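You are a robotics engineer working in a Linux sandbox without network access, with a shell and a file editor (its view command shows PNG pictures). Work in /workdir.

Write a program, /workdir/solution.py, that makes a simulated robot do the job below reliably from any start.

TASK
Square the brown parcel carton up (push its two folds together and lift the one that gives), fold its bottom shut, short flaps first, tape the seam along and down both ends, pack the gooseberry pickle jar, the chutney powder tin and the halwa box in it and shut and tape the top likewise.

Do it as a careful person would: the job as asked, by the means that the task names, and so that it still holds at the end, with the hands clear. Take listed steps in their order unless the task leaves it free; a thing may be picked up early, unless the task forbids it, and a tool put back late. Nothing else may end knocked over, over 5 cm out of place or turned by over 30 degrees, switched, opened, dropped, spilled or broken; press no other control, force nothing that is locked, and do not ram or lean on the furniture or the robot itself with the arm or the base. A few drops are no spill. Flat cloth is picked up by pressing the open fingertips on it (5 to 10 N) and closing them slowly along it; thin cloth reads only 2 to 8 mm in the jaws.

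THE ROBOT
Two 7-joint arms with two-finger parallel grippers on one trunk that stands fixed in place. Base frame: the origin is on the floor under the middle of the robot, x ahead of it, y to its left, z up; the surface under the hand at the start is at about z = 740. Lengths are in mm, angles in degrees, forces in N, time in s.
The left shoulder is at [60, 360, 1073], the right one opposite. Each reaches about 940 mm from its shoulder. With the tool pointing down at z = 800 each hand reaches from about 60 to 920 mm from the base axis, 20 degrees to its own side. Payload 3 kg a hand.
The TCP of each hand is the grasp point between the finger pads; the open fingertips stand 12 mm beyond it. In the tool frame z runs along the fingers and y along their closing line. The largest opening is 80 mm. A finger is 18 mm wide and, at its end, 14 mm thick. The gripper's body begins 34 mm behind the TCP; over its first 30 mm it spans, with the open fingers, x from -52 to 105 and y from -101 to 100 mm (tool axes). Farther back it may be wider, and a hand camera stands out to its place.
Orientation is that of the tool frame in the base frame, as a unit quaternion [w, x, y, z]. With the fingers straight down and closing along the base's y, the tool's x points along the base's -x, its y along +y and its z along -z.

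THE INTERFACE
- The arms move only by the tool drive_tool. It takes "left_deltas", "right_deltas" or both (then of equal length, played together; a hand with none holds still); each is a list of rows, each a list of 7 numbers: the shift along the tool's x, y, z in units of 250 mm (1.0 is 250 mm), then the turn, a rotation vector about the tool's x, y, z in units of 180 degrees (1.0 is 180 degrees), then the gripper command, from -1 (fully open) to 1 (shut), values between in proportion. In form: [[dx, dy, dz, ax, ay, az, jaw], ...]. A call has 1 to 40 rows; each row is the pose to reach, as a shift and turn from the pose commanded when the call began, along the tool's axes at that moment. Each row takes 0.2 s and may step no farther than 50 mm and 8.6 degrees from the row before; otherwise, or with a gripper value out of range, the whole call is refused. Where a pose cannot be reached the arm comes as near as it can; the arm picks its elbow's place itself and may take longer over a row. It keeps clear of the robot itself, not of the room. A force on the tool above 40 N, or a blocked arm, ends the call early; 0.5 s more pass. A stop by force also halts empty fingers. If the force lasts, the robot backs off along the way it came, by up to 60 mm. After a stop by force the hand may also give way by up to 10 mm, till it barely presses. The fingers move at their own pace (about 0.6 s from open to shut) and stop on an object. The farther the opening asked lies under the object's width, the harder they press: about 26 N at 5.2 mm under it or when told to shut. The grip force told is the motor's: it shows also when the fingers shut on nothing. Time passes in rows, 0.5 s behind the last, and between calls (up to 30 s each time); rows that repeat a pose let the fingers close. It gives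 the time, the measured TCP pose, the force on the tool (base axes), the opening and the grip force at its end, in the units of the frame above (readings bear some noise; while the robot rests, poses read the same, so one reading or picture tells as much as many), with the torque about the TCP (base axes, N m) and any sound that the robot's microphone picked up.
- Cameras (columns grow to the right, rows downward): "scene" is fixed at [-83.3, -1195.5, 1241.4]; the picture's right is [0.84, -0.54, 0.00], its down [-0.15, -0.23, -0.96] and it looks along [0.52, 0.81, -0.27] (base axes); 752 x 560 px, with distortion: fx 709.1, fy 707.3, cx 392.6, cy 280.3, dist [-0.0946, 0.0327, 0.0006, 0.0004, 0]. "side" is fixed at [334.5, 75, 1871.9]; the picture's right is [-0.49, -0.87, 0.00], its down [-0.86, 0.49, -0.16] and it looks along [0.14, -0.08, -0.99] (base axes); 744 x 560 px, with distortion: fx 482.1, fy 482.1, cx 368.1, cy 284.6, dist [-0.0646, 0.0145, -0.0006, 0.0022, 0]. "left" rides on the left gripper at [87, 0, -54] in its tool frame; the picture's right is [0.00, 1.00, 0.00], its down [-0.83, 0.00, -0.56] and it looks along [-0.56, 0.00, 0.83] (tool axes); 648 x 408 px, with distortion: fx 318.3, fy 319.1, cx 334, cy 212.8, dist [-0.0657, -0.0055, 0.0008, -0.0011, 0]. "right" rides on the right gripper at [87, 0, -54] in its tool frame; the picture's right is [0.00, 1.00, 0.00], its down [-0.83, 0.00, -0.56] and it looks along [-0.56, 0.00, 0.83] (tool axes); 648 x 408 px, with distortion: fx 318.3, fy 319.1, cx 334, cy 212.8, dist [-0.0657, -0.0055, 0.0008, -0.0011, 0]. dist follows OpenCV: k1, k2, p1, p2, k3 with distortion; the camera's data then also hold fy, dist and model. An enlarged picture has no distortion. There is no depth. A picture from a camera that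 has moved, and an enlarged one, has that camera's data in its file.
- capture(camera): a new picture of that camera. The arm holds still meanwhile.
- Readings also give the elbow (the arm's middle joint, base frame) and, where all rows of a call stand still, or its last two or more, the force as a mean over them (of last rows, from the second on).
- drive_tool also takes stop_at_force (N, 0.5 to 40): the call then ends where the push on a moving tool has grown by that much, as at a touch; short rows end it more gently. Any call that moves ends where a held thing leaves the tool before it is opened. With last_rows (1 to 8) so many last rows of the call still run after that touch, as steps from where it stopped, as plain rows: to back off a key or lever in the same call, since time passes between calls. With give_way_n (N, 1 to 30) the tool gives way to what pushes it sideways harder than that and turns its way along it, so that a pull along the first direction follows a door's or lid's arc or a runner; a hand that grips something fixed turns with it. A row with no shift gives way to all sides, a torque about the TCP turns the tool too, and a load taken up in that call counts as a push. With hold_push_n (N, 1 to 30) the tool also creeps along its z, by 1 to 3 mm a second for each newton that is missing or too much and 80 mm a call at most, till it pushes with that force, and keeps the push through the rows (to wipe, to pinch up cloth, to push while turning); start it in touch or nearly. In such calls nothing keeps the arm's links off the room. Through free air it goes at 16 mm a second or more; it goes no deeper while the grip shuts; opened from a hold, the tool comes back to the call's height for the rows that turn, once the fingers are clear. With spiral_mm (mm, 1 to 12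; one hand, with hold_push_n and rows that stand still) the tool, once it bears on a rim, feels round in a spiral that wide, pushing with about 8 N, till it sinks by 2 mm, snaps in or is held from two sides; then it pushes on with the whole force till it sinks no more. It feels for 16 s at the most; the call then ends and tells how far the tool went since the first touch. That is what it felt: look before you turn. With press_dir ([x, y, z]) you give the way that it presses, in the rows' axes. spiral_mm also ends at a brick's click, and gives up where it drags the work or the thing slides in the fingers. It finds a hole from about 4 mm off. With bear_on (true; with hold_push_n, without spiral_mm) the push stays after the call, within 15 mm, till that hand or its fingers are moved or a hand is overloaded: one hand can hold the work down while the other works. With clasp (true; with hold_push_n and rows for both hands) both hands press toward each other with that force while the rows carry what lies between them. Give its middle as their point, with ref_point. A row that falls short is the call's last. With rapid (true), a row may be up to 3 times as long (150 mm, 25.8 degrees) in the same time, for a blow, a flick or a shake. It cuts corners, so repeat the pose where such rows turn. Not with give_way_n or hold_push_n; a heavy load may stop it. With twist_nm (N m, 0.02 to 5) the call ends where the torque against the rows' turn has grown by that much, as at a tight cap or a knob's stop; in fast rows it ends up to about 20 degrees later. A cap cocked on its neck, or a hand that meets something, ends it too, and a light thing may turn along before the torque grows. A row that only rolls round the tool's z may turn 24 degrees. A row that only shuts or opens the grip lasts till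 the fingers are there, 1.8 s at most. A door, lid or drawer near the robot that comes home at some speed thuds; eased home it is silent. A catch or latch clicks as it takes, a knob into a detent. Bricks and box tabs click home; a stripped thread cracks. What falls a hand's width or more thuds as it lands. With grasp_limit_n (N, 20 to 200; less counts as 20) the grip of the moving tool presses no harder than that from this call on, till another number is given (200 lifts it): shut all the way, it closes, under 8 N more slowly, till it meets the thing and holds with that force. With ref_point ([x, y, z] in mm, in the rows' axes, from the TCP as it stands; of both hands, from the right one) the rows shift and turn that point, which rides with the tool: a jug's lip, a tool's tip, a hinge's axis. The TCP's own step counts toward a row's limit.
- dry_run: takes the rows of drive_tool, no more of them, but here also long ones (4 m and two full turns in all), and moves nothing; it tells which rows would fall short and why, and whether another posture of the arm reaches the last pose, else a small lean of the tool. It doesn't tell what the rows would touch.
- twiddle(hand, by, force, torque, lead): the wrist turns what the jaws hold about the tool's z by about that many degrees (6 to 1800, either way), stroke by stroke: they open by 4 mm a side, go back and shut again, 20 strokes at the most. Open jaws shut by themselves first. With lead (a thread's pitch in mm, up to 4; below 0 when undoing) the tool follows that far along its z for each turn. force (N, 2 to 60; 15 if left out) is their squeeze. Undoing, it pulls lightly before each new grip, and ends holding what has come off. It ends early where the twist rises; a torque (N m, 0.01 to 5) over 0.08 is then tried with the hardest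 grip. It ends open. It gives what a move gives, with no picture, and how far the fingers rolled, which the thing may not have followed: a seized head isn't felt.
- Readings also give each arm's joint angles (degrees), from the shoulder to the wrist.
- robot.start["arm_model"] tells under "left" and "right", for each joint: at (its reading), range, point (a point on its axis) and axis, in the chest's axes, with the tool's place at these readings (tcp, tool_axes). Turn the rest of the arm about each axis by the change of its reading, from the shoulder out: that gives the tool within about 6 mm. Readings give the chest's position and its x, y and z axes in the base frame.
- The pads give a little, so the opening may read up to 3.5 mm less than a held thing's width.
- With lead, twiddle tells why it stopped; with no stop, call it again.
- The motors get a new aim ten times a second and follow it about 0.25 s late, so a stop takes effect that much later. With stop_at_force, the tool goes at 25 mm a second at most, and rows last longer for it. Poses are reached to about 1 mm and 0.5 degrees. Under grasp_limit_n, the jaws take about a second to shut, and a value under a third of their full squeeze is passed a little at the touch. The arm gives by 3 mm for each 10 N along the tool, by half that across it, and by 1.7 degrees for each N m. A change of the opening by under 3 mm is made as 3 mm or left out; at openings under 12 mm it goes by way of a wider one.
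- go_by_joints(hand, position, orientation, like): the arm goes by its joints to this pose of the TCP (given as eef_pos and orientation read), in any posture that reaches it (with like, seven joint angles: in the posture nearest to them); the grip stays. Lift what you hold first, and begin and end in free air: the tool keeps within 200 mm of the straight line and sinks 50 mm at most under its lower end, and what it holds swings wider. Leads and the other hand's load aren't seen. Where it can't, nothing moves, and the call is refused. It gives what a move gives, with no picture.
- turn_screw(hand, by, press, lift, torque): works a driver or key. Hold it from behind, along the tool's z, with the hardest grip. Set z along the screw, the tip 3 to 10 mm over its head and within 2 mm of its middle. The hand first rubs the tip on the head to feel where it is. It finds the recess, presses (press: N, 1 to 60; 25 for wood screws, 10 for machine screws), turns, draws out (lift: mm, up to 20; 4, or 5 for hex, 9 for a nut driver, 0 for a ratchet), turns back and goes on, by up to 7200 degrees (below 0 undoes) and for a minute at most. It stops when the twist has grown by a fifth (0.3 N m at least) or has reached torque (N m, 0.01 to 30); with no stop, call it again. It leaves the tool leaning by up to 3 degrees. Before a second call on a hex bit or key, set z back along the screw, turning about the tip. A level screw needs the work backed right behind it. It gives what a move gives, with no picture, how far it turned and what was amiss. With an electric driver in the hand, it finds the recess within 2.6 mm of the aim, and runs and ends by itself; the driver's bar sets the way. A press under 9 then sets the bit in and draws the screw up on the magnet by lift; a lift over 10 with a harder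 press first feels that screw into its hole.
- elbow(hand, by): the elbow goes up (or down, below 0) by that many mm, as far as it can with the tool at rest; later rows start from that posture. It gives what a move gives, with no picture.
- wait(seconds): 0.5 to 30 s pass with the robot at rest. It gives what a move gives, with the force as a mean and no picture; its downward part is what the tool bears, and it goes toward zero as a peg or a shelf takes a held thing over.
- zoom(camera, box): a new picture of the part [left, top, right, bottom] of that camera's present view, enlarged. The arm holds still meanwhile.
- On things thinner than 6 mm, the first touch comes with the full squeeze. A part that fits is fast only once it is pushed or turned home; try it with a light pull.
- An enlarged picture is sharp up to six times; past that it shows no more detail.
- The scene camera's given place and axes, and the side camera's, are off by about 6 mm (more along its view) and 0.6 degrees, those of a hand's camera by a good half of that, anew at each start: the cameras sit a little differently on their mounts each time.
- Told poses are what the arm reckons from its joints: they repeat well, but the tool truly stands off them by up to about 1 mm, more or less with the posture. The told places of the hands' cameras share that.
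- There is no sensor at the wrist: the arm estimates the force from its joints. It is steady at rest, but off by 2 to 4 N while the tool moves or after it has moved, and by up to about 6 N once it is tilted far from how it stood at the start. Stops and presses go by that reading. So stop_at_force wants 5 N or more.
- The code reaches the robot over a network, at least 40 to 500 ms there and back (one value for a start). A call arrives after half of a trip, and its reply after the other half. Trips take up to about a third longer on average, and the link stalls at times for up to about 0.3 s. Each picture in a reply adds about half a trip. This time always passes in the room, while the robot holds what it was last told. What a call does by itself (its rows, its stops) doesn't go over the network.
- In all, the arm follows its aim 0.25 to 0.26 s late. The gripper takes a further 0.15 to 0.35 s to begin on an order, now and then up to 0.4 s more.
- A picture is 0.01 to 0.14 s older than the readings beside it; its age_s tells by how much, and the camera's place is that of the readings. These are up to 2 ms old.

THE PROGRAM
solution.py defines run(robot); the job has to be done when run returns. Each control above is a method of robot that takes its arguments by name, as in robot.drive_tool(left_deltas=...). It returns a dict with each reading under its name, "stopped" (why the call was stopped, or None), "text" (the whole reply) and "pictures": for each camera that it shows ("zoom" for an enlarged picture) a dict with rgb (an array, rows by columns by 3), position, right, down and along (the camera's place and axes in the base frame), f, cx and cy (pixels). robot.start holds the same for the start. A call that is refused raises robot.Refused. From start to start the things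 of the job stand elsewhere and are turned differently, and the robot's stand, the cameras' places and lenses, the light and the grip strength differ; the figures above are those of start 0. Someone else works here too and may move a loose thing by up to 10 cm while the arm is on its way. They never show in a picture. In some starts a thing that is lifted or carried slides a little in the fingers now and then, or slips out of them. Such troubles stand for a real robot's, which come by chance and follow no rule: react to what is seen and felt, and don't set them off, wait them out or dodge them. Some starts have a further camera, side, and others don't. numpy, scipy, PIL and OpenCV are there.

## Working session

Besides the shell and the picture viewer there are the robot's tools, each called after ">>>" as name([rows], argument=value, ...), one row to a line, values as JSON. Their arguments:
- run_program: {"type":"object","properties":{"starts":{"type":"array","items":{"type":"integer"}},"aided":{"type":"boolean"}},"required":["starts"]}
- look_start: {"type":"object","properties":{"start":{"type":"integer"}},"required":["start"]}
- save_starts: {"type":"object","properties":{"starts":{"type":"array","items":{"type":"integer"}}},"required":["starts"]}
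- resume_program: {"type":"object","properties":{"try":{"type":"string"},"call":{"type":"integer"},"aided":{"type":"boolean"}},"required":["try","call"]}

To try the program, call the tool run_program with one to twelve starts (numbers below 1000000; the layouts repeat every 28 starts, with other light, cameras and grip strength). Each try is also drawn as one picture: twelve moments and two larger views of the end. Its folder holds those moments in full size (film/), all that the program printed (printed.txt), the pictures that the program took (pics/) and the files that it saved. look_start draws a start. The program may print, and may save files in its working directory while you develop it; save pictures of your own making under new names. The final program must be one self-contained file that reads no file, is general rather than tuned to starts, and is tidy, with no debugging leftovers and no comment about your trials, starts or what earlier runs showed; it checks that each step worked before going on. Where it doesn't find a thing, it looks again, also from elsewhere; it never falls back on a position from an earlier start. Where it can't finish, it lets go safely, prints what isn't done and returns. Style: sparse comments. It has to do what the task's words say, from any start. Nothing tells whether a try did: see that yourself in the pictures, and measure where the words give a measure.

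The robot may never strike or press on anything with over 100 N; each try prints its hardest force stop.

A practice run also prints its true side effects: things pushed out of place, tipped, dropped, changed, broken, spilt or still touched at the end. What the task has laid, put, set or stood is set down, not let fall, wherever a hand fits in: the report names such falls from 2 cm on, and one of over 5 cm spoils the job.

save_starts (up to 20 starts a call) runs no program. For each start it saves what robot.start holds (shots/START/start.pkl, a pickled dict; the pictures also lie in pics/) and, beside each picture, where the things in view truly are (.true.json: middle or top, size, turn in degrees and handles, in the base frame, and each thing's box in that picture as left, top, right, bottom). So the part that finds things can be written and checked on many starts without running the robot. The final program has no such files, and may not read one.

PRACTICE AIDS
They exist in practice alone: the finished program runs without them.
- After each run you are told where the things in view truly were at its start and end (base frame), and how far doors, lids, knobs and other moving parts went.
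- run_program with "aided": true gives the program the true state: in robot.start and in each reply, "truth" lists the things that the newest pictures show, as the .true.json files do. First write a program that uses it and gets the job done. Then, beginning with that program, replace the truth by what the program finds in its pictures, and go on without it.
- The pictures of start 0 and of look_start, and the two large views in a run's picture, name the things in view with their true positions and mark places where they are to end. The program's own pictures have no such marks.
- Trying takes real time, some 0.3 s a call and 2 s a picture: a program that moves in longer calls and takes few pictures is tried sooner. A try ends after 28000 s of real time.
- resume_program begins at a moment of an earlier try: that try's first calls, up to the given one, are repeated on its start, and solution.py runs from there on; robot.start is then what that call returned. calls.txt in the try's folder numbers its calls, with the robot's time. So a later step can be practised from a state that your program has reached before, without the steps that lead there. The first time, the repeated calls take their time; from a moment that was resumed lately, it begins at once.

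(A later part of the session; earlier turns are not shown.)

```bash
cd /workdir && cat p/40_eyes.py p/45_layout.py
```

```text
# ---------------------------------------------------------------- vision

def chroma(rgb):
    red, green, blue = np.moveaxis(np.log(rgb + 4.0), -1, 0)
    return blue - red, green - (red + blue) / 2


def opened(mask, size):
    return cv2.morphologyEx(mask.astype(np.uint8), cv2.MORPH_OPEN, np.ones((size, size), np.uint8)) > 0


class View:
    """One picture of a hand's camera. Colours are told by how they differ from the table's."""

    def __init__(self, hand, picture, mount):
        self.hand, self.rgb = hand, picture['rgb'].astype(np.float32)
        self.told = np.array(picture['position'], float), np.column_stack([picture[k] for k in ('right', 'down', 'along')])
        self.lens = np.array([[picture['f'], 0, picture['cx']], [0, picture.get('fy', picture['f']), picture['cy']], [0, 0, 1]])
        self.distortion = np.array(picture.get('dist', np.zeros(5)), float)
        self.remount(mount)
        smooth = cv2.GaussianBlur(self.rgb, (0, 0), 0.8)
        cool, green = chroma(smooth)
        light = smooth.mean(-1)
        table = (cool > 0.1) & (cool < 0.6) & (green > 0.02) & (light > 50)
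        if table.mean() > 0.02:
            cool, green = cool - np.median(cool[table]), green - np.median(green[table])
        else:
            cool, green = cool - 0.27, green - 0.06
        warm = (cool < -0.6) & (green > -0.1) & (light > 22)
        self.masks = {'table': (cool > -0.16) & (cool < 0.3) & (green > -0.05) & (green < 0.1) & (light > 25),
                      'blue': (cool > 0.4) & (light > 25), 'card': warm & (green < 0.26),
                      'orange': warm & (cool < -1.1) & (green < 0.2), 'yellow': warm & (green > 0.22)}

    def remount(self, mount):
        """Correct the told place of the camera by a shift and a turn in its own axes."""
        self.origin = self.told[0] + self.told[1] @ mount[:3]
        self.axes = self.told[1] @ cv2.Rodrigues(np.radians(mount[3:]))[0]

    def pixels(self, points):
        local = (points - self.origin) @ self.axes
        depth = np.maximum(local[..., 2], 1e-3)
        x, y = np.clip(local[..., 0] / depth, -1.4, 1.4), np.clip(local[..., 1] / depth, -1.4, 1.4)
        (k1, k2, p1, p2), r = self.distortion[:4], x * x + y * y
        gain = 1 + k1 * r + k2 * r * r
        x, y = x * gain + 2 * p1 * x * y + p2 * (r + 2 * x * x), y * gain + p1 * (r + 2 * y * y) + 2 * p2 * x * y
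        return np.stack([x * self.lens[0, 0] + self.lens[0, 2], y * self.lens[1, 1] + self.lens[1, 2]], -1)

    def sights(self, pixels):
        """Directions of the pixels in the camera's axes."""
        if not len(pixels):
            return np.empty((0, 3))
        flat = cv2.undistortPoints(np.array(pixels, float)[:, None], self.lens, self.distortion)[:, 0]
        sights = np.column_stack([flat, np.ones(len(flat))])
        return sights / np.linalg.norm(sights, axis=1, keepdims=True)

    @staticmethod
    def read(image, pixels):
        """Values of the image at the pixels; NaN outside it."""
        where = np.moveaxis(pixels[..., ::-1], -1, 0)
        if image.ndim == 3:
            return np.stack([View.read(image[..., i], pixels) for i in range(3)], -1)
        return map_coordinates(image.astype(np.float32), where, order=1, cval=np.nan)

    def share(self, colour, points):
        return self.read(self.masks[colour], self.pixels(points))

    def card_edge(self):
        """Pixels, to a fraction, where card borders on the table."""
        card, table = (self.masks[colour].astype(np.float32) for colour in ('card', 'table'))
        field = cv2.GaussianBlur(card - table, (0, 0), 1.5)
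        inner = field > 0
        rows, columns = np.nonzero(inner & (cv2.erode(inner.astype(np.uint8), np.eye(3, dtype=np.uint8) | 1) == 0))
        pixels = np.column_stack([columns, rows]).astype(float)
        inward = np.column_stack([g[rows, columns] for g in np.gradient(field)[::-1]])
        inward /= np.linalg.norm(inward, axis=1, keepdims=True) + 1e-9
        keep = (self.read(card, pixels + 2 * inward) > 0.9) & (self.read(table, pixels - 4 * inward) > 0.9)
        pixels, inward, offsets = pixels[keep], inward[keep], np.arange(-4, 2.1, 0.5)
        profile = self.read(self.rgb[..., 0] - self.rgb[..., 2], pixels[:, None] + offsets[:, None] * inward[:, None])
        level = np.clip((profile - profile[:, :1]) / (profile[:, -1:] - profile[:, :1] + 1e-6), 0, 1)
        return pixels + (offsets[-1] + 0.25 - 0.5 * level.sum(1))[:, None] * inward


def miss_distance(origin, rays, panels):
    """By how much each ray passes the nearest panel; negative where it meets one."""
    middles, axes, halves = panels
    along = np.einsum('rk,pak->rpa', rays, axes)
    start = np.einsum('pk,pak->pa', origin - middles, axes)
    a, b = np.roll(along, 1, 2), np.roll(along, 2, 2)
    apart = abs(np.roll(start, 1, 1) * b - np.roll(start, 2, 1) * a) - np.roll(halves, 1, 1) * abs(b) - np.roll(halves, 2, 1) * abs(a)
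    return (apart / (np.hypot(a, b) + 1e-9)).max(2).min(1)


def set_out(points, places):
    """The points of a thing at each of the places (x, y, yaw)."""
    c, s = np.cos(np.radians(places[:, 2:])), np.sin(np.radians(places[:, 2:]))
    x, y, z = points[:, 0], points[:, 1], points[:, 2]
    return np.stack([places[:, :1] + c * x - s * y, places[:, 1:2] + s * x + c * y, np.broadcast_to(TABLE + z, (len(places), len(z)))], -1)


def places_about(spot, reach, step, yaws):
    offsets = np.arange(-(reach // step), reach // step + 1) * step
    return np.array([(spot.c[0] + x, spot.c[1] + y, yaw) for x in offsets for y in offsets for yaw in yaws], float)


def likeness(views, colour, inside, outside, places):
    """How well the colour covers the points inside, and spares those outside, with the thing at each place."""
    scores = np.full((len(views), len(places)), np.nan)
    for score, view in zip(scores, views):
        middle = view.share(colour, set_out(inside[::len(inside) // 4], places))
        score[np.isfinite(middle).all(1)] = 0
        likely = np.nansum(middle, 1) > 1
        covered, spilt = (view.share(colour, set_out(points, places[likely])) for points in (inside, outside))
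        score[likely] = np.where(np.isfinite(covered).mean(1) > 0.7, np.nan_to_num(covered, nan=0.5).mean(1)
                                 - np.nan_to_num(spilt).sum(1) / max(1, len(outside)), np.nan)
    return np.nansum(scores, 0) / np.maximum(np.isfinite(scores).sum(0), min(2, len(views)) * 0.65)


def match(views, colour, rim, z, places):
    """Scores of the places for a coloured top face with this rim."""
    inside, outside = (np.vstack([rim[:, :3] + rim[:, 3:] * d for d in ds]) + UP * z for ds in ((-4, -11), (9,)))
    return likeness(views, colour, inside, outside, places)


def trace(views, rim, spot, z):
    """Fit the rim at height z to the colour edges beside it. Returns the place and the share of edges that agree."""
    state = V(*spot.c[:2], spot.yaw)

    def posed(state):
        turn = rot(UP, state[2])
        return rim[:, :3] @ turn.T + V(state[0], state[1], TABLE + z), rim[:, 3:] @ turn.T

    def misses(state):
        points, normals = posed(state)
        out = []
        for view, chosen, rays in edges:
            hits = view.origin + rays * ((points[chosen, 2] - view.origin[2]) / rays[:, 2])[:, None]
            out.append(((hits - points[chosen]) * normals[chosen]).sum(1))
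        return np.concatenate(out + [(state - first) * V(0.01, 0.01, 0.02)])

    first = state
    for reach in (8, 5, 3):
        points, normals = posed(state)
        offsets, edges = np.arange(-reach, reach + 0.1, 0.25), []
        for view in views:
            pixels = view.pixels(points[:, None] + offsets[:, None] * normals[:, None])
            change = gaussian_filter1d(view.read(view.rgb, pixels), 3, axis=1, order=1, mode='nearest')
            strength = np.linalg.norm(change, axis=2) * (1 - 0.4 * (offsets / reach) ** 2)
            facing = ((view.origin - points) * normals).sum(1) / (view.origin[2] - points[:, 2])
            chosen = np.flatnonzero(np.isfinite(strength).all(1) & (facing < 0.1))
            edges.append((view, chosen, view.sights(pixels[chosen, strength[chosen].argmax(1)]) @ view.axes.T))
        state = least_squares(misses, state, loss='cauchy', f_scale=0.8).x
    left = abs(misses(state)[:-3])
    return Spot(*state), float((left < 1.5).sum() / max(len(left), 0.4 * len(rim)))


class Eyes:
    def __init__(self, rig, ground):
        self.rig, self.ground = rig, ground
        self.mounts = {h: np.zeros(6) for h in HANDS}

    def take(self, hands=HANDS):
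        self.rig.send('wait', seconds=0.5)
        return [View(h, self.rig.robot.capture(camera=h)['pictures'][h], self.mounts[h]) for h in hands]

    @staticmethod
    def seek_carton(views, guess, reach, turn):
        """The guess, moved to where card best covers it."""
        middles, axes, halves = dataclasses.replace(guess, spot=Spot(0, 0, 0)).panels()
        inside = np.vstack([middles + (axes[:, 0] * (halves[:, :1] - 4) * a + axes[:, 1] * (halves[:, 1:2] - 4) * b)
                            for a, b in ((0, 0), (-1, -1), (-1, 1), (1, -1), (1, 1), (0, -1), (0, 1))]) - TABLE * UP
        spot = guess.spot
        for step, turn_step in ((20, 8), (6, 2)):
            places = places_about(spot, reach, step, spot.yaw + np.arange(-(turn // turn_step), turn // turn_step + 1) * turn_step)
            away = np.linalg.norm(places - V(*guess.spot.c[:2], guess.spot.yaw), axis=1)
            spot, reach, turn = Spot(*places[np.argmax(likeness(views, 'card', inside, inside[:0], places) - 5e-5 * away)]), 18, 6
        return dataclasses.replace(guess, spot=spot)

    def fit_carton(self, views, guess, slack, calibrate=False):
        """Fit the carton's silhouette; slack is how far angle, short and long may be off. Also returns the share that agrees."""
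        data = []
        for view in views:
            rows, columns = np.nonzero(cv2.erode(view.masks['table'].astype(np.uint8), np.ones((5, 5), np.uint8))[::7, ::7])
            edge, bare = view.sights(view.card_edge()[::2]), view.sights(7 * np.column_stack([columns, rows]))
            data.append([sights[miss_distance(view.origin, sights @ view.axes.T, guess.panels()) < near]
                         for sights, near in ((edge, 45), (bare, 25))])
        first = np.r_[guess.spot.c[:2], guess.spot.yaw, guess.angle, guess.short, guess.long, np.zeros(12 * calibrate)]
        spread = np.r_[100, 100, 30, slack, np.tile([2.5, 2.5, 2.5, 0.25, 0.25, 0.25], 2 * calibrate)]

        def carton(state):
            return dataclasses.replace(guess, spot=Spot(*state[:3]), angle=state[3], short=state[4], long=state[5])

        def misses(state):
            panels, edges, bare = carton(state).panels(), [], []
            for view, sights in zip(views, data):
                if calibrate:
                    view.remount(state[6:].reshape(2, 6)[HANDS.index(view.hand)])
                edges.append(miss_distance(view.origin, sights[0] @ view.axes.T, panels))
                bare.append(np.minimum(miss_distance(view.origin, sights[1] @ view.axes.T, panels), 0))
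            return np.concatenate(edges), np.concatenate(bare)

        def costs(state, scale):
            miss = np.concatenate(misses(state))
            return np.r_[scale * np.sign(miss) * np.sqrt(np.log1p((miss / scale) ** 2)), 4 * (state - first) / spread]

        state = first
        for scale in (6, 1.5):
            state = least_squares(costs, state, args=(scale,), x_scale=np.minimum(spread, 2), diff_step=None, max_nfev=15).x
        edges, bare = misses(state)
        if calibrate:
            self.mounts = dict(zip(HANDS, state[6:].reshape(2, 6)))
        good, bad = (abs(edges) < 3).sum(), 3 * (bare < -4).sum() + ((abs(edges) > 3) & (edges < 12)).sum()
        return carton(state), float(good / max(good + bad, 60))

    def carton(self, views, guesses, slack=(15, 20, 20)):
        """The carton as seen, starting from the guess that suits best; or None."""
        fits = []
        for seeking, guess in itertools.product((False, True), guesses):
            fits.append(self.fit_carton(views, self.seek_carton(views, guess, 140, 48) if seeking else guess, slack))
            if fits[-1][1] > 0.87:
                break
        found, agreeing = max(fits, key=lambda fit: fit[1])
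        return found if agreeing > 0.7 else None

    @staticmethod
    def taped(views, carton):
        """Whether the seam and its ends down the walls are more orange all along than the card beside them."""
        box, top = carton.spot, carton.hinge + 6
        faces = [(UP, [(s, top) for s in range(-92, 93, 8)])]
        faces += [(side * box.e, [(side * 104, top - depth) for depth in range(10, 31, 4)]) for side in (-1, 1)]
        least = []
        for normal, line in faces:
            points = np.array([[box.at(s, n, z) for n in (-14, -8, 8, 14, -50, -40, 40, 50)] for s, z in line])
            contrast = np.zeros(len(line))
            for view in views:
                if unit(view.origin - points[0, 0]) @ normal > 0.35:
                    cool = chroma(view.read(view.rgb, view.pixels(points)))[0]
                    contrast = np.fmax(contrast, cool[:, 4:].mean(1) - cool[:, :4].mean(1))
            least.append(contrast.min())
        print('seam', np.round(least, 2))  #dev
        return min(least) > 0.2

    @staticmethod
    def gun(views, about, reach, yaws, least):
        places = places_about(about, reach, 8, yaws)
        inside = GUN_RIM[:, :3] - 7 * GUN_RIM[:, 3:]
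        scores = likeness(views, 'blue', inside, inside[:0], places) * likeness(views, 'card', GUN_ROLL, inside[:0], places)
        spot, agreeing = trace(views, GUN_RIM, Spot(*places[scores.argmax()]), 0)
        print('gun', scores.max(), agreeing)  #dev
        return spot if scores.max() > least and agreeing > 0.6 else None

    @staticmethod
    def hold(view, pose):
        """How the gun sits in the hand at this pose, from the outline of its handle; or None."""
        def misses(state):
            roller, axes = Hold(*state).place(pose)
            handle = (roller + axes @ V(-233.5, 33, 0))[None], axes.T[None], V(57, 5.3, 8)[None]
            return miss_distance(view.origin, rays, handle) - 6

        blue = opened(view.masks['blue'], 5).astype(np.uint8)
        rays = view.sights(np.argwhere(blue > cv2.erode(blue, None))[:, ::-1]) @ view.axes.T
        state = first = V(*dataclasses.astuple(Hold()))
        rays = rays[misses(first) < 25]
        for scale in (8, 3, 1):
            state = least_squares(lambda s: np.r_[misses(s), 0.3 * (s - first)], state, loss='cauchy', f_scale=scale).x
        print('hold', state, (abs(misses(state)) < 1.5).sum(), len(rays))  #dev
        if (abs(misses(state)) < 1.5).sum() < max(100, 0.45 * len(rays)):
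            return None
        state[1] -= np.clip(state[1] - first[1], -3, 3)
        return Hold(*state)

    @staticmethod
    def item(views, name, about, reach, others=()):
        """The item near the spot about, or None; others are the spots of items that are not meant."""
        kind = KINDS[name]
        places = places_about(about, reach, 5, kind.yaws)
        for other in others:
            places = places[np.linalg.norm(places[:, :2] - other.c[:2], axis=1) > 35]
        scores = match(views, kind.colour, kind.rim, kind.height + 6, places)
        best = np.argmax(scores - 0.15 / reach * np.linalg.norm(places[:, :2] - about.c[:2], axis=1))
        spot = trace(views, kind.rim, Spot(*places[best]), kind.height + 6)[0]
        beside = set_out(kind.rim[:, :3] + 6 * kind.rim[:, 3:], V(*spot.c[:2], spot.yaw)[None])[0]
        on_table = np.nan_to_num([view.share('table', beside) for view in views]).max(0).mean()
        top = kind.height + BOARD * (on_table < 0.45)
        spot, agreeing = trace(views, kind.rim, spot, top)
        print('item', name[:5], scores[best].round(2), round(agreeing, 2), on_table.round(2))  #dev
        return Item(spot, top) if scores[best] > 0.4 and agreeing > 0.5 else None

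    @staticmethod
    def inside(views, name, spot):
        """Whether one of the views shows the item's top near this spot in the carton."""
        kind = KINDS[name]
        score = max(match([view], kind.colour, kind.rim, kind.height + FLOOR, places_about(spot, 20, 5, kind.yaws)).max() for view in views)
        print('inside', name[:5], score)  #dev
        return score > 0.5

    def items(self, views):
        """All items that can be found. The jar's lid is the brighter of the two."""
        found = {}
        for name in KINDS:
            item = self.item(views, name, Spot(600, 160, 0), 300, [other.spot for other in found.values()])
            if item:
                found[name] = item
        if JAR in found and TIN in found:
            def brightness(item):
                lid = disc(16)[:, :3] + item.spot.at(0, 0, item.top)
                return np.nanmedian([view.read(view.rgb[..., 1], view.pixels(lid)) for view in views])

            found[TIN], found[JAR] = sorted((found[JAR], found[TIN]), key=brightness)
        return found

    def map_table(self, views, carton, gun, items):
        """Enter the table's edges and whatever else stands on it in the map."""
        ground, points = self.ground, self.ground.points()
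        free = opened(np.any([view.share('table', points) > 0.9 for view in views], 0), 4)
        flat = ground.fill([rectangle(carton.spot, (-112, 252), (-133, 133))])
        labels = cv2.connectedComponents((free | flat).astype(np.uint8))[1]
        free &= labels == labels[flat][0]
        ground.table = ground.distance(ground.fill([cv2.boxPoints(cv2.minAreaRect(points[free][:, :2].astype(np.float32)))]))
        ground.mark('gun', 58, gun_outlines(gun))
        for name, item in items.items():
            ground.mark(name, item.top, [KINDS[name].outline(item.spot)])
        rest = opened((ground.table < -12) & ~free & ~flat & (ground.things['gun'][1] > 25), 4)
        tall = opened(rest & (np.min([ground.things[name][1] for name in items], 0) > 70), 9)
        ground.things['low'] = 8, ground.distance(rest)
        ground.things['tall'] = 130, ground.distance(tall)
        ground.things['high'] = 270, np.maximum(ground.distance(tall), 70 - ground.distance(free))


# ---------------------------------------------------------------- choice of places

ORIGIN = Spot(0, 0, 0)
RIGHT_SHOULDER = np.array([(60, -360, 1073, 125), (60, -360, 973, 65), (60, -360, 873, 65)], float)


def swept(way, gun=False):
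    """Spheres around the hands at all waypoints."""
    solids = {'left': HAND, 'right': np.vstack([HAND, GUN]) if gun else HAND}
    return np.vstack([placed(solids[h], k[h]) for k in way for h in HANDS if k[h]])


def moved_to(solid, spot):
    return placed(solid, (spot.c - TABLE * UP, rot(UP, spot.yaw)))


def short_of(value, wanted):
    return max(0.0, wanted - value) ** 2 / wanted


def route_between(a, b, lag=1.0, count=7):
    """Places from a to b; with a lag over 1 the turning comes late."""
    return [Spot(*(a.c + (b.c - a.c) * t)[:2], a.yaw + wrap(b.yaw - a.yaw) * t ** lag) for t in np.linspace(0, 1, count)]


def wrist_room(tube, angle):
    """How far the left wrist stays from the right shoulder as it reaches for the lying carton."""
    return gap(swept(standing_way(tube, angle, tube, 121)[:2]), RIGHT_SHOULDER)


def choose_work(ground):
    """Where the standing carton is folded, taped and packed."""
    foot = dotted(rectangle(ORIGIN, (-104, 104), (-74, 74)))
    skewed = dotted(np.array([ORIGIN.at(s * 102 + n * 26, n * 68) for s, n in ((-1, -1), (1, -1), (1, 1), (-1, 1))]))
    column = np.vstack([foot, skewed]) - V(0, 0, 100, 0)
    early = np.vstack([swept(spreading_way(ORIGIN)), swept(turning_way(ORIGIN, Spot(40, 0, 32))),
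                       swept(sum(taping_way(ORIGIN, 174, Hold()).values(), []), gun=True)])
    late = np.vstack([swept(sum(creasing_way(ORIGIN, True), [])), swept(folding_way(ORIGIN, 99, True)),
                      swept(sum(taping_way(ORIGIN, 106, Hold()).values(), []), gun=True)])

    def cost(spot, aside):
        x, y = spot.c[:2]
        room = min(ground.clearance(moved_to(early, spot), ['gun']), ground.clearance(moved_to(late, spot), ['gun', *ITEMS]))
        awkward = (0.06 * abs(x - 515) + 0.15 * max(0, -130 - y) + 0.2 * max(0, 335 - x - y)
                   + np.interp(x, [540, 590], [1, 5]) * (0.04 * abs(y - np.interp(x, [550, 590], [-70, -112])) + 0.4 * abs(aside)))
        return (short_of(room, 25) + 2 * short_of(ground.clearance(moved_to(column, spot)), 15)
                + 0.3 * short_of(ground.support(moved_to(foot, spot)), 15) + awkward)

    # The farther off the carton stands, the more it has to be turned for the right hand to reach behind it.
    places = [(Spot(x, y, np.interp(x, [460, 500, 550, 590], [238, 232, 228, 226]) + aside), aside)
              for x in range(460, 591, 10) for y in range(-170, -39, 10) for aside in (-4, 0, 4)
              if (aside == 0 or 485 < x < 565) and math.hypot(x, y - 400) < 793]
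    return min(places, key=lambda place: cost(*place))[0]


def choose_squaring(ground, flat, work):
    """The route along which the flat carton is slid to where there is room to square it and stand it up."""
    outline = dotted(rectangle(ORIGIN, (-102, 242), (-121, 121)), 3)
    base = dotted(rectangle(ORIGIN, (-100, 240), (-51, 51)))
    hands = swept(opening_way(ORIGIN) + bending_way(ORIGIN.moved(60), 40))
    lying = dotted(rectangle(ORIGIN, (-100, 130), (-121, 121)), 3)
    at_present = min(ground.clearance(moved_to(outline, flat)), 12)

    def at_rest(spot):
        x, y = spot.c[:2]
        carried = min(ground.clearance(moved_to(lying, s)) for s in [spot.moved(135)] + route_between(spot.moved(60), work, count=3)[:2])
        shift = np.linalg.norm(spot.c - flat.c) + 2 * abs(wrap(spot.yaw - flat.yaw))
        awkward = (max(0, 470 - x) + max(0, x - 620) + max(0, y - 10) + max(0, np.interp(x, [500, 600], [-170, -110]) - y)
                   + 3 * max(0, abs(wrap(spot.yaw - 266)) - 5))
        return (short_of(min(ground.clearance(moved_to(hands, spot)), carried), 25) + 0.25 * awkward
                + 3 * short_of(ground.support(moved_to(base, spot)), 12) + 0.02 * shift + 3 * (shift > 0))

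    def on_the_way(route):
        return 3 * max(0, at_present - min(ground.clearance(moved_to(outline, s)) for s in route))

    spots = [flat] + [Spot(x, y, yaw) for x in range(440, 681, 15) for y in range(-200, 41, 10) for yaw in (256, 262, 270, 276)]
    rated = sorted(((at_rest(spot), spot) for spot in spots), key=lambda r: r[0])[:150]
    routes = [(cost, route_between(flat, spot, lag, 13)) for cost, spot in rated for lag in (1, 2.5, 0.4)]
    return min(routes, key=lambda r: r[0] + on_the_way(r[1]))[1]


def choose_slide(ground, tube, angle):
    """How far the lying carton is slid to the left before the left hand takes it."""
    def wanted(by):
        outline = dotted(rectangle(tube.moved(-by), (-110, 130), (-121, 121)), 3)
        return wrist_room(tube.moved(-by), angle) < 35 and ground.clearance(outline) > 15

    return next((by for by in range(0, 300, 10) if not wanted(by)), 300)


def choose_turning(ground, work):
    """Where the carton is turned over. Near the robot, the right wrist has to be turned away from its shoulder."""
    def cost(spot):
        awkward = 0.2 * abs(spot.yaw - 263) + 1.2 * max(0, 264 + (460 - spot.c[0]) / 4 - spot.yaw)
        return (short_of(ground.clearance(swept(turning_way(work, spot)), ['gun']), 25) + short_of(wrist_room(spot.moved(0, 35), 90), 50)
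                + 0.04 * np.linalg.norm(spot.c - work.c) + awkward)

    return min((Spot(*work.at(s, n)[:2], yaw) for s in range(-40, 81, 15) for n in (-20, 0, 20) for yaw in (257, 263, 269)), key=cost)


def choose_parking(ground, home, busy):
    """A place for the gun, as near its own as can be, that is clear of the solid busy."""
    def cost(spot):
        trial = Ground()
        trial.mark('gun', 58, gun_outlines(spot))
        outline = dotted(rectangle(spot, (-100, 154), (-63, 63)))
        return (short_of(trial.clearance(busy), 25) + 3 * short_of(min(ground.support(outline), ground.clearance(outline, ['gun'])), 15)
                + 0.03 * np.linalg.norm(spot.c - home.c))

    return min((Spot(*home.c[:2] + V(dx, dy), home.yaw) for dx in range(-60, 61, 30) for dy in range(0, -241, -20)), key=cost)
```

```bash
cd /workdir && cat p/50_job.py; cat dev/mk.sh dev/m_full.py dev/sm.py
```

```text
# ---------------------------------------------------------------- the job

# Where each item goes in the carton (s, n), the heading of the hand's camera from e, and the hand's lean.
PLACES = {HALWA: (0, 0, -119, 0), JAR: (63, -10, 180, 20), TIN: (-63, 10, 0, 20)}
TRIES = 5


class Job:
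    def __init__(self, robot):
        self.ground = Ground()
        self.rig = Rig(robot, self.ground)
        self.eyes = Eyes(self.rig, self.ground)
        self.carton = self.expected = self.work = self.turning = self.gun = self.gun_home = None
        self.items, self.views, self.hold = {}, [], Hold()

    def steps(self):
        """Each step's name, its action, and the test of what is seen afterwards."""
        def shutting(end):
            return [(f'fold the short {end} flaps', self.fold_short, lambda: self.carton.short > 35 and self.carton.angle > 78),
                    (f'fold the long {end} flaps', self.fold_long, lambda: self.carton.long > 28),
                    (f'tape the {end}', self.tape, self.is_taped)]

        return [('find the things', self.find_things, lambda: self.work is not None),
                ('push the carton open', self.push_open, lambda: self.carton.angle > 20),
                ('square the carton', self.square, lambda: self.carton.angle > 52),
                ('stand the carton on its top', self.stand_up, lambda: self.carton.standing),
                *shutting('bottom'),
                ('turn the carton over', self.turn_over, lambda: self.carton.shut),
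                ('stand the carton on its bottom', self.stand_up, lambda: self.carton.standing),
                ('spread the top flaps', self.spread, lambda: self.carton.long < -35),
                *((f'pack the {name}', functools.partial(self.pack, name), functools.partial(self.is_packed, name)) for name in ITEMS),
                *shutting('top')]

    def perform(self, action, test):
        for _ in range(TRIES):
            try:
                action()
            except Blocked as mishap:
                print('Interrupted:', mishap)
                self.rig.withdraw()
                self.free_hands()
            self.look()
            if test():
                return
        raise Failed(f'it did not work in {TRIES} tries')

    def free_hands(self):
        for _ in range(3):
            try:
                return self.put_gun(self.gun) if self.rig.load['right'] is not None else None
            except Blocked:
                self.rig.withdraw()

    def expect(self, **changes):
        self.expected = dataclasses.replace(self.carton, **changes)

    def view_from(self, viewpoint, spot):
        try:
            self.rig.enter([viewpoint(spot)], spot)
        except Blocked:
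            self.rig.withdraw()
        self.views += self.eyes.take()

    def look(self):
        """Find the carton, either as expected or as it was: from above, and failing that from elsewhere."""
        guesses = [carton for carton in (self.expected, self.carton) if carton]
        self.expected, self.views = None, []
        for viewpoint in (perch_key, near_key, lambda spot: survey_key(400)) if guesses else ():
            self.view_from(viewpoint, guesses[0].middle())
            found = self.eyes.carton(self.views, guesses)
            if found:
                self.carton = found
                return
        raise Failed('the carton is not to be seen')

    def do(self, way):
        self.rig.enter(way, self.carton.middle())
        self.rig.follow(way[1:])

    def find_things(self):
        rig, eyes = self.rig, self.eyes
        for x in (330, 400, 270):
            rig.follow([survey_key(x)])
            views = eyes.take()
            guess = eyes.seek_carton(views, Carton(Spot(550, -120, 280)), 260, 88)
            for viewpoint in (near_key, perch_key):
                rig.follow([viewpoint(guess.middle())])
                views += eyes.take()
            carton, agreeing = eyes.fit_carton(views, guess, (0.3, 0.1, 0.1), calibrate=True)
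            self.gun, self.items = eyes.gun(views, Spot(580, -480, 0), 240, range(-48, 73, 8), 0.3), eyes.items(views)
            if agreeing > 0.85 and self.gun and len(self.items) == len(ITEMS):
                eyes.map_table(views, carton, self.gun, self.items)
                self.carton, self.work = carton, choose_work(self.ground)
                return
        raise Failed('the carton, the tape gun or an item is not to be seen')

    def push_open(self):
        for _ in range(3):
            route = choose_squaring(self.ground, self.carton.spot, self.work)
            if np.linalg.norm(route[-1].c - route[0].c) + abs(route[-1].yaw - route[0].yaw) == 0:
                break
            self.expect(spot=route[-1])
            self.do(dragging_way(route))
            self.look()
        self.expect(spot=self.carton.spot.moved(60), angle=40)
        self.do(opening_way(self.carton.spot))

    def square(self):
        self.expect(spot=self.carton.spot.moved(75), angle=62)
        self.do(bending_way(self.carton.spot, self.carton.angle))

    def stand_up(self):
        tube, angle = self.carton.spot, self.carton.angle
        by = choose_slide(self.ground, tube, angle)
        if by > 10 and not self.carton.shut:
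            self.expect(spot=tube.moved(-by - 5))
            self.do(sliding_way(tube, angle, by + 5))
            self.look()
        self.expect(spot=self.work, standing=True, angle=max(72, self.carton.angle))
        self.do(standing_way(self.carton.spot, self.carton.angle, self.work, self.carton.foot))

    def fold_short(self):
        self.expect(angle=87, short=55)
        approach, press, retreat = creasing_way(self.carton.spot, self.carton.shut)
        self.rig.enter(approach + press + retreat, self.carton.spot)
        self.rig.follow(approach[1:])
        # The flaps jam until they have drawn the carton square, so they are worked in.
        for force in (16, 18, 20, 22, 24):
            self.rig.follow(press, stop_at_force=force)
            if all(self.rig.pose(h)[0][2] < press[-1][h][0][2] + (11 if self.carton.shut else 7) for h in HANDS):
                break
            self.rig.follow(retreat[:1] + approach[-1:])
        self.rig.follow(retreat)

    def fold_long(self):
        self.expect(long=46)
        self.do(folding_way(self.carton.spot, self.carton.hinge, self.carton.long < -25))

    def find_gun(self):
        """Bring the right hand over the gun, wherever it lies now."""
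        for _ in range(4):
            self.rig.enter([over_gun(self.gun)] + sum(gripping_way(self.gun), []), self.carton.spot)
            views = self.eyes.take(['right'])
            gun = self.eyes.gun(views, self.gun, 112, self.gun.yaw + np.arange(-56, 57, 8), 0.65)
            if gun:
                near, self.gun = np.linalg.norm(gun.c - self.gun.c) < 30 and abs(wrap(gun.yaw - self.gun.yaw)) < 15, gun
                self.ground.mark('gun', 58, gun_outlines(gun))
                if near:
                    return
            else:
                for x in (330, 420):
                    self.rig.enter([survey_key(x)], Spot(x, -100, 0))
                    views += self.eyes.take()
                self.gun = self.eyes.gun(views, self.gun, 320, range(0, 360, 12), 0.25) or self.gun
        raise Failed('the tape gun is not to be seen')

    def take_gun(self):
        for _ in range(TRIES):
            self.find_gun()
            self.gun_home, self.hold = self.gun_home or self.gun, Hold()
            grip, lift = gripping_way(self.gun)
            try:
                self.rig.follow(grip)
                if 18 < self.rig.opening('right') < 26:
                    self.rig.follow(lift)
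                    self.rig.load['right'] = GUN
                    return
            except Blocked as mishap:
                print('Interrupted:', mishap)
            self.rig.withdraw()
        raise Failed('the tape gun cannot be gripped')

    def put_gun(self, spot):
        def at(lift, step=45):
            return key(right=gun_pose(spot, lift, self.hold), step=step)

        self.rig.enter([at(330), at(0)], self.carton.spot)
        self.rig.follow([at(25, 30)])
        self.rig.follow([at(0, 5)], stop_at_force=12)
        self.rig.load['right'], self.gun = None, spot
        self.ground.mark('gun', 58, gun_outlines(spot))
        self.rig.follow([key(right=jaws(self.rig.aim['right'], 56))] * 3 + [at(250)])

    def lay_tape(self):
        """One pass with the gun. On the end walls each press is repeated until tape is heard to come off the roll."""
        rig, box, top = self.rig, self.carton.spot, self.carton.hinge + 6

        def way(stage):
            return taping_way(box, top, self.hold)[stage]

        def roll(stage, normal, level, force):
            """Press the roller against the face with this normal, and correct the hold by where they meet."""
            ripped = rig.hears('rip', way(stage), hold_push_n=force, press_dir=(rig.aim['right'][1].T @ -normal).tolist())
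            miss = (self.hold.place(rig.pose('right'))[0] - box.at(0, 0, top)) @ normal - level
            self.note(stage)  #dev
            if abs(miss) > 20:
                raise Blocked('the roller has missed the carton')
            self.hold.along += miss
            return ripped

        rig.enter(sum(taping_way(box, top, self.hold).values(), []), box)
        self.hold = self.eyes.hold(self.eyes.take(['left'])[0], rig.pose('right')) or self.hold
        self.note('show')  #dev
        rig.follow(way('hold'))
        # The grip bears little steady push across the gun, so the tape is dabbed onto the near wall.
        for stage in (('near', depth) for depth in WALL_DEPTHS[::-1]):
            for _ in range(4):
                rig.follow(way(stage)[:1])
                ripped = rig.hears('rip', way(stage)[1:], rapid=True)
                self.hold.along, self.hold.tilt = self.hold.along + 0.8, self.hold.tilt - 0.3
                self.note(stage)  #dev
                if ripped:
                    break
        rig.follow(way('over'))
        roll('begin', UP, 10, 9)
        rig.follow(way('let go'))
        roll('along', UP, 10, 9)
        rig.follow(way('round'))
        for stage in (('far', depth) for depth in WALL_DEPTHS):
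            for force in (6, 7.5, 9):
                if roll(stage, box.e, 114, force):
                    break
        if not rig.hears('snap', way('cut')):
            print('The tape was not heard to part.')
        rig.follow(way('clear'))

    def tape(self):
        self.take_gun()
        if not self.carton.shut:
            self.turning = choose_turning(self.ground, self.carton.spot)
            self.gun = choose_parking(self.ground, self.gun_home, swept(turning_way(self.carton.spot, self.turning)))
        else:
            self.gun = self.gun_home
        self.lay_tape()
        self.expect(long=90, short=90)
        self.put_gun(self.gun)

    def is_taped(self):
        self.view_from(ends_key, self.carton.spot)
        return self.carton.long > 75 and self.eyes.taped(self.views, self.carton)

    def turn_over(self):
        self.expect(spot=self.turning.moved(0, 35), standing=False, shut=True, short=0, long=0)
        self.do(turning_way(self.carton.spot, self.turning))

    def spread(self):
        self.expect(long=-58)
        self.do(spreading_way(self.carton.spot))

    def find_item(self, name):
        """Bring the left hand over the item, wherever it stands now."""
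        for height in (150, 150, 330, 150):
            spot, views = self.items[name].spot, []
            for aside in (-45, 45):
                above = [key((spot.c + V(-height / 4, aside, 70 + height), DOWN, 80))]
                self.rig.follow(above) if views else self.rig.enter(above, self.carton.spot)
                views += self.eyes.take(['left'])
            others = [item.spot for other, item in self.items.items() if other != name and KINDS[other].colour == KINDS[name].colour]
            item = self.eyes.item(views, name, spot, height, others)
            if item:
                self.items[name] = item
                self.ground.mark(name, item.top, [KINDS[name].outline(item.spot)])
                if height < 200 and np.linalg.norm(item.spot.c - spot.c) < 40:
                    return item
        raise Failed(f'the {name} is not to be seen')

    def place_of(self, name):
        s, n, facing, _ = PLACES[name]
        return Spot(*self.carton.spot.at(s, n)[:2], self.carton.spot.yaw + facing)

    def pack(self, name):
        item, goal, lean = self.find_item(name), self.place_of(name), PLACES[name][3]
        yaws = range(0, 360, 20) if lean else (item.spot.yaw, item.spot.yaw + 180)

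        def ways(yaw):
            return packing_way(Spot(*item.spot.c[:2], yaw), item.top, KINDS[name].width, goal, lean)

        def worth(yaw):
            take, carry, lower, _ = ways(yaw)
            margin = self.rig.arms['left'].follow(self.rig.joints('left'), [k['left'] for k in take + carry + lower])[1]
            return min(self.ground.clearance(swept(take), [name]), 8) * 3 + min(margin, 15) - 0.03 * abs(wrap(yaw - goal.yaw))

        take, carry, lower, leave = ways(max(yaws, key=worth))
        self.rig.enter(take + carry + lower + leave, self.carton.spot)
        self.rig.follow(take[1:], grasp_limit_n=20)
        if abs(self.rig.opening('left') - KINDS[name].width + 2) > 6:
            raise Blocked(f'the {name} is not in the fingers')
        self.rig.follow(carry)
        self.rig.follow(lower, stop_at_force=10)
        self.rig.follow([key(jaws(self.rig.aim['left'], KINDS[name].width + 9))] * 3 + leave, grasp_limit_n=200)

    def is_packed(self, name):
        if self.eyes.inside(self.views, name, self.place_of(name)):
            del self.items[name], self.ground.things[name]
        return name not in self.items


def run(robot):
    job = Job(robot)
    steps = job.steps()
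    try:
        while steps:
            job.perform(*steps[0][1:])
            del steps[0]
    except Exception as failure:
        job.rig.withdraw()
        job.free_hands()
        print(f'Stopped: {failure}. Not done: ' + '; '.join(name for name, _, _ in steps))
    else:
        print('The carton is packed and taped.')
#!/bin/bash
# mk.sh last [verbose] [run-folder step] [experiment]
cd /workdir; python3 dev/build.py dev/m_full.py
R=None; [ -n "$3" ] && R="'/workdir/runs/$3/state$4.pkl'" && python3 -c "import pickle;print('call',pickle.load(open($R,'rb'))['n'])"
echo "LAST,VERBOSE,RESUME=$1,${2:-0},$R" >> solution.py
[ -n "$5" ] && cat $5 >> solution.py; python3 -c "compile(open('solution.py').read(),'s','exec')"

def freeze(o):
    if isinstance(o,dict): return {k:freeze(v) for k,v in o.items() if k!='pictures'}
    if isinstance(o,(list,tuple)): return type(o)(freeze(v) for v in o)
    if type(o).__name__ in ('Spot','Carton','Item','Arm','Ground','Hold'): return {'__c':type(o).__name__,'d':freeze(o.__dict__)}
    return o
def thaw(o):
    if isinstance(o,dict) and '__c' in o: x=object.__new__(globals()[o['__c']]); x.__dict__.update(thaw(o['d'])); return x
    if isinstance(o,dict): return {k:thaw(v) for k,v in o.items()}
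    if isinstance(o,(list,tuple)): return type(o)(thaw(v) for v in o)
    return o
QLOG=[]
class Proxy:
    def __init__(s,robot,n): s.r,s.n,s.start,s.Refused,s.T,s.t,s.shots=robot,n,robot.start,robot.Refused,{},0,[]; s.fresh={}
    def __getattr__(s,name):
        def f(**k):
            s.n+=1
            try: r=getattr(s.r,name)(**k)
            except s.Refused as e: print(f'   #{s.n} REFUSED {name}: {e}',k.get('hand',''),V(*k.get('like',[])).round(),V(*k.get('position',[])).round()); raise
            s.t=r.get('t',s.t)
            if name in('drive_tool','go_by_joints'): QLOG.append((name,k,{a:b for a,b in r.items() if 'joint a' in a or 'eef' in a or 'orient' in a or a=='stopped'}))
            if name=='dry_run':
                if 'short' in r['text']: print(f'   #{s.n} dry',r['text'][:330].replace('\n',' '))
                return r
            if name=='capture':
                t=tdict(r.get('truth') or [])
                for nm,x in t.items():
                    if nm in s.T and 'centre' in x and not nm.startswith('carton ') and nm!='carton':
                        d=V(*x['centre'])-V(*s.T[nm]['centre'])
                        if np.linalg.norm(d)>8: print(f"   #{s.n} MOVED {nm[:10]} by{d} to{V(*x['centre'])} {x.get('foot_top_z')}")
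                s.T.update(t); s.fresh.update(t)
                s.shots.append(dict(n=s.n,hand=k['camera'],pic=r['pictures'][k['camera']],truth=t))
            elif name!='wait':
                s.fresh={}
                heard=' '.join(l for l in r['text'].split('\n') if l.startswith('heard'))
                if r['stopped'] or heard and VERBOSE is not None or VERBOSE or name=='go_by_joints':
                    rows=len(k.get('left_deltas') or k.get('right_deltas') or [])
                    print(f"   #{s.n} t{s.t:.0f} {name[:5]} {k.get('hand','')} {rows} L{V(*r['left_ft_force'])} {r['left_grip_width']:.0f} R{V(*r['right_ft_force'])} {r['right_grip_width']:.0f} {heard} {(r['stopped'] or '')[:90]}"+(f" q{V(*r[k['hand']+'_joint angles']).round()}" if 'hand' in k else ''))
            return r
        return f
def derr(a,b): d=a.c-b.c; return f'({d@b.e:.1f},{d@b.n:.1f},{wrap(a.yaw-b.yaw):.1f})'
def spy(job,px):
    eyes=job.eyes; fit,gun,item=eyes.fit_carton,eyes.gun,eyes.item
    def fit2(views,guess,*a,**k):
        c,q=fit(views,guess,*a,**k); o=f'  #{px.n} fit {cs(c)} q{q:.2f} from{derr(guess.spot,c.spot)}'
        try: t=true_carton(px.fresh,guess); o+=f' err{derr(c.spot,t.spot)} true th{t.angle:.0f} {"up" if t.standing else "ly"} {flaps(px.fresh)}'
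        except Exception as e: pass
        px.shots[-1].setdefault('fits',[]).append(freeze((guess,c,q,len(views),dict(eyes.mounts)))); print(o); return c,q
    def gun2(*a,**k):
        g=gun(*a,**k); x=px.fresh.get('blue tape gun')
        print(f'  #{px.n} gun',g and sp(g),x and g and derr(g,Spot(*x['centre'][:2],x['yaw']))); return g
    def item2(views,name,*a,**k):
        i=item(views,name,*a,**k); x=px.fresh.get(name)
        print(f'  #{px.n} {name[:5]}',i and (sp(i.spot),i.top),x and i and (derr(i.spot,Spot(*x['centre'][:2],x['yaw'])),x['foot_top_z'][1]-740)); return i
    eyes.fit_carton,eyes.gun,eyes.item=fit2,gun2,item2
def run(robot):
    first=0; px=Proxy(robot,0); t0=time.time()
    if RESUME:
        st=pickle.load(open(RESUME,'rb')); first=st['step']; px.n=st['n']; px.start=dict(st['start'],**{k:v for k,v in robot.start.items() if k not in('arm_model',)})
    job=Job(px)
    if RESUME:
        d=thaw(st['job']); job.ground.__dict__.update(d.pop('ground').__dict__); job.__dict__.update(d); job.rig.__dict__.update(thaw(st['rig'])); job.eyes.mounts=st['mounts']
    spy(job,px)
    try:
        for i,(name,step,test) in enumerate(job.steps()):
            if i<first: continue
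            pickle.dump(dict(step=i,n=px.n,start=freeze(px.start),mounts=job.eyes.mounts,job=freeze({k:v for k,v in job.__dict__.items() if k not in('rig','eyes','views')}),
                             rig=freeze({k:getattr(job.rig,k) for k in('aim','load')})),open(f'state{i}.pkl','wb'))
            if i>LAST: break
            print(f'== {i} {name} #{px.n} t{px.t:.0f} real{time.time()-t0:.0f}'); job.perform(step,test)
            if i==0: print('  work',sp(job.work))
    except Exception as e: print(traceback.format_exc()[-700:])
    print(f'== end #{px.n} t{px.t:.0f} real{time.time()-t0:.0f}')
    pickle.dump(px.shots,open('shots2.pkl','wb')); pickle.dump(QLOG,open('qlog.pkl','wb'))
def peek(job,tag='',cams=('side',)):
    px=job.rig.robot; px.fresh={}
    for c in cams: px.capture(camera=c)
    try: t=true_carton(px.fresh,job.carton); o=f'{derr(t.spot,job.carton.spot)} th{t.angle:.0f} {flaps(px.fresh)}'
    except Exception: o='?'
    print(f'  #{px.n} {tag} {o} L{job.rig.force("left")} {job.rig.opening("left"):.0f} R{job.rig.force("right")} {job.rig.opening("right"):.0f}')

def true_hold(job):
    x=job.rig.robot.fresh.get('blue tape gun')
    if not x or not x.get('handles'): return None
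    p,R=job.rig.pose('right'); c,h=R.T@(V(*x['centre'])-p),R.T@(V(*x['handles'][0])-p)
    d=c-h; tilt=math.degrees(math.atan2(d[2],-d[0])); H=Hold(tilt); g=H.tool@c
    H.along,H.above=g[0]+143.5,g[2]; H.y=(g[1],(H.tool@h)[1]); return H
def hs(H): return H and f'hold({H.tilt:.1f},{H.along:.1f},{H.above:.1f})'+(f' y{V(*H.y)}' if hasattr(H,'y') else '')
def loc(job,H):
    p,R=job.rig.pose('right'); b=job.carton.spot; d=p+R@H.tool.T@H.roller-b.c; return f'({d@b.e:.0f},{d@b.n:.0f},{d[2]-job.carton.hinge-6:.0f})'
def st(job,tag,cams=('right',)):
    b=job.carton.spot; rig=job.rig; px=rig.robot; T=V(*rig.reply['right_torque'])@b.n; w=rig.opening('right'); F={h:V(rig.force(h)@b.e,rig.force(h)@b.n,rig.force(h)[2]) for h in HANDS}; px.fresh={}
    for c in cams: px.capture(camera=c)
    try: t=true_carton(px.fresh,job.carton); o=f'{derr(t.spot,b)} {flaps({k:v for k,v in px.fresh.items() if ("back " in k or "front " in k) and ("top" in k)==job.carton.shut})}'
    except Exception: o=''
    H=true_hold(job); px.shots[-1]['hold']=freeze(H)
    print(f"  #{px.n} {tag} R{loc(job,H or Hold())} FR{F['right']} FL{F['left']} T{T:.2f} w{w:.1f} {hs(H)} {o} {rig.heard.replace('heard: ','')}"); rig.heard=''
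    return H
def keep(job,name,step):
    rig=job.rig
    pickle.dump(dict(step=step,n=rig.robot.n,start=freeze(rig.robot.start),mounts=job.eyes.mounts,job=freeze({k:v for k,v in job.__dict__.items() if k not in('rig','eyes','views')}),rig=freeze({k:getattr(rig,k) for k in('aim','load')})),open(f'state{name}.pkl','wb'))

def note(self,tag):
    if NOTES: h=self.rig.heard; st(self,f'{tag} {hs(self.hold)[4:]}'); self.rig.heard=h
NOTES=1
Job.note=note
import sys,glob,re
# sm.py run-number [starts] : short summary of logs
N=sys.argv[1]; only=sys.argv[2:]
for d in sorted(glob.glob(f'/workdir/runs/{N}_*'),key=lambda d:int(d.split('start')[1])):
    if only and d.split('start')[1] not in only: continue
    out=[]; steps=''
    try: L=open(d+'/log.txt').read().split('\n')
    except OSError: L=open(d+'/printed.txt').read().split('\n')
    cur=''
    for l in L:
        l=l.strip(); o=None
        if l.startswith('=='):
            w=l.split(); cur=w[1]; steps+=f' {cur}{w[-3]}'+(f' {w[-2]} {w[-1]}' if cur=='end' else ''); continue
        if ' dry ' in l:
            o='dry '+';'.join(f"{m[0][0]}{m[1]}:{m[2][:14].replace('the arm would ','meet').replace('joint ','j')} {float(m[3]):.0f}/{float(m[4]):.0f}" for m in re.findall(r'(left|right) hand would fall short[^(]*\(row (\d+): (.*?); short by ([\d.]+) mm and ([\d.]+)',l))
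        elif ' fit ' in l:
            q=float(re.search(r' q([\d.]+)',l)[1]); e=re.search(r'err\((.*?)\)',l); f=re.search(r'from\((.*?)\)',l)
            big=e and max(abs(float(x)) for x in e[1].split(','))>3.5; far=max(abs(float(x)) for x in f[1].split(','))>15
            if q<.85 or big or far and cur!='0': o=re.sub(r'fit \(.*?\) | true.*','',l)
        elif re.match(r'#\d+ (gun|halwa|goose|chutn)',l):
            e=re.findall(r'\(([-\d.]+),([-\d.]+),([-\d.]+)\)',l)
            if not e or cur!='0' and len(e)>1 and max(abs(float(x)) for x in e[1][:2])>2.5: o=l.replace('np.int64','')
        elif l.startswith('seam'): o=l
        elif l.startswith('inside'): o=l[:17] if float(l.split()[-1])<.7 else None
        elif l.startswith(('item ','gun ')): pass
        elif l.startswith('hold'): o=l
        elif 'go_by' in l and 'REFUSED' not in l and 'stopped' not in l: pass
        elif ' drive ' in l:
            if 'as much as was asked' in l or 'stopped' not in l and 'thud' not in l and 'crack' not in l: continue
            o=re.sub(r' +',' ',l).replace('the force on the tool passed its limit','LIMIT').replace('stopped in ','')[:130]
        elif l.startswith('Interrupted: stopped'): pass
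        elif l: o=l[:170]
        if o: out.append((cur,o))
    print('##',d.split('/')[-1],steps)
    last=None; line=''
    for c,o in out:
        if c!=last: line+=f'\n {c}: '; last=c
        else: line+=' | '
        line+=o
    print(line[1:][:2600])
```

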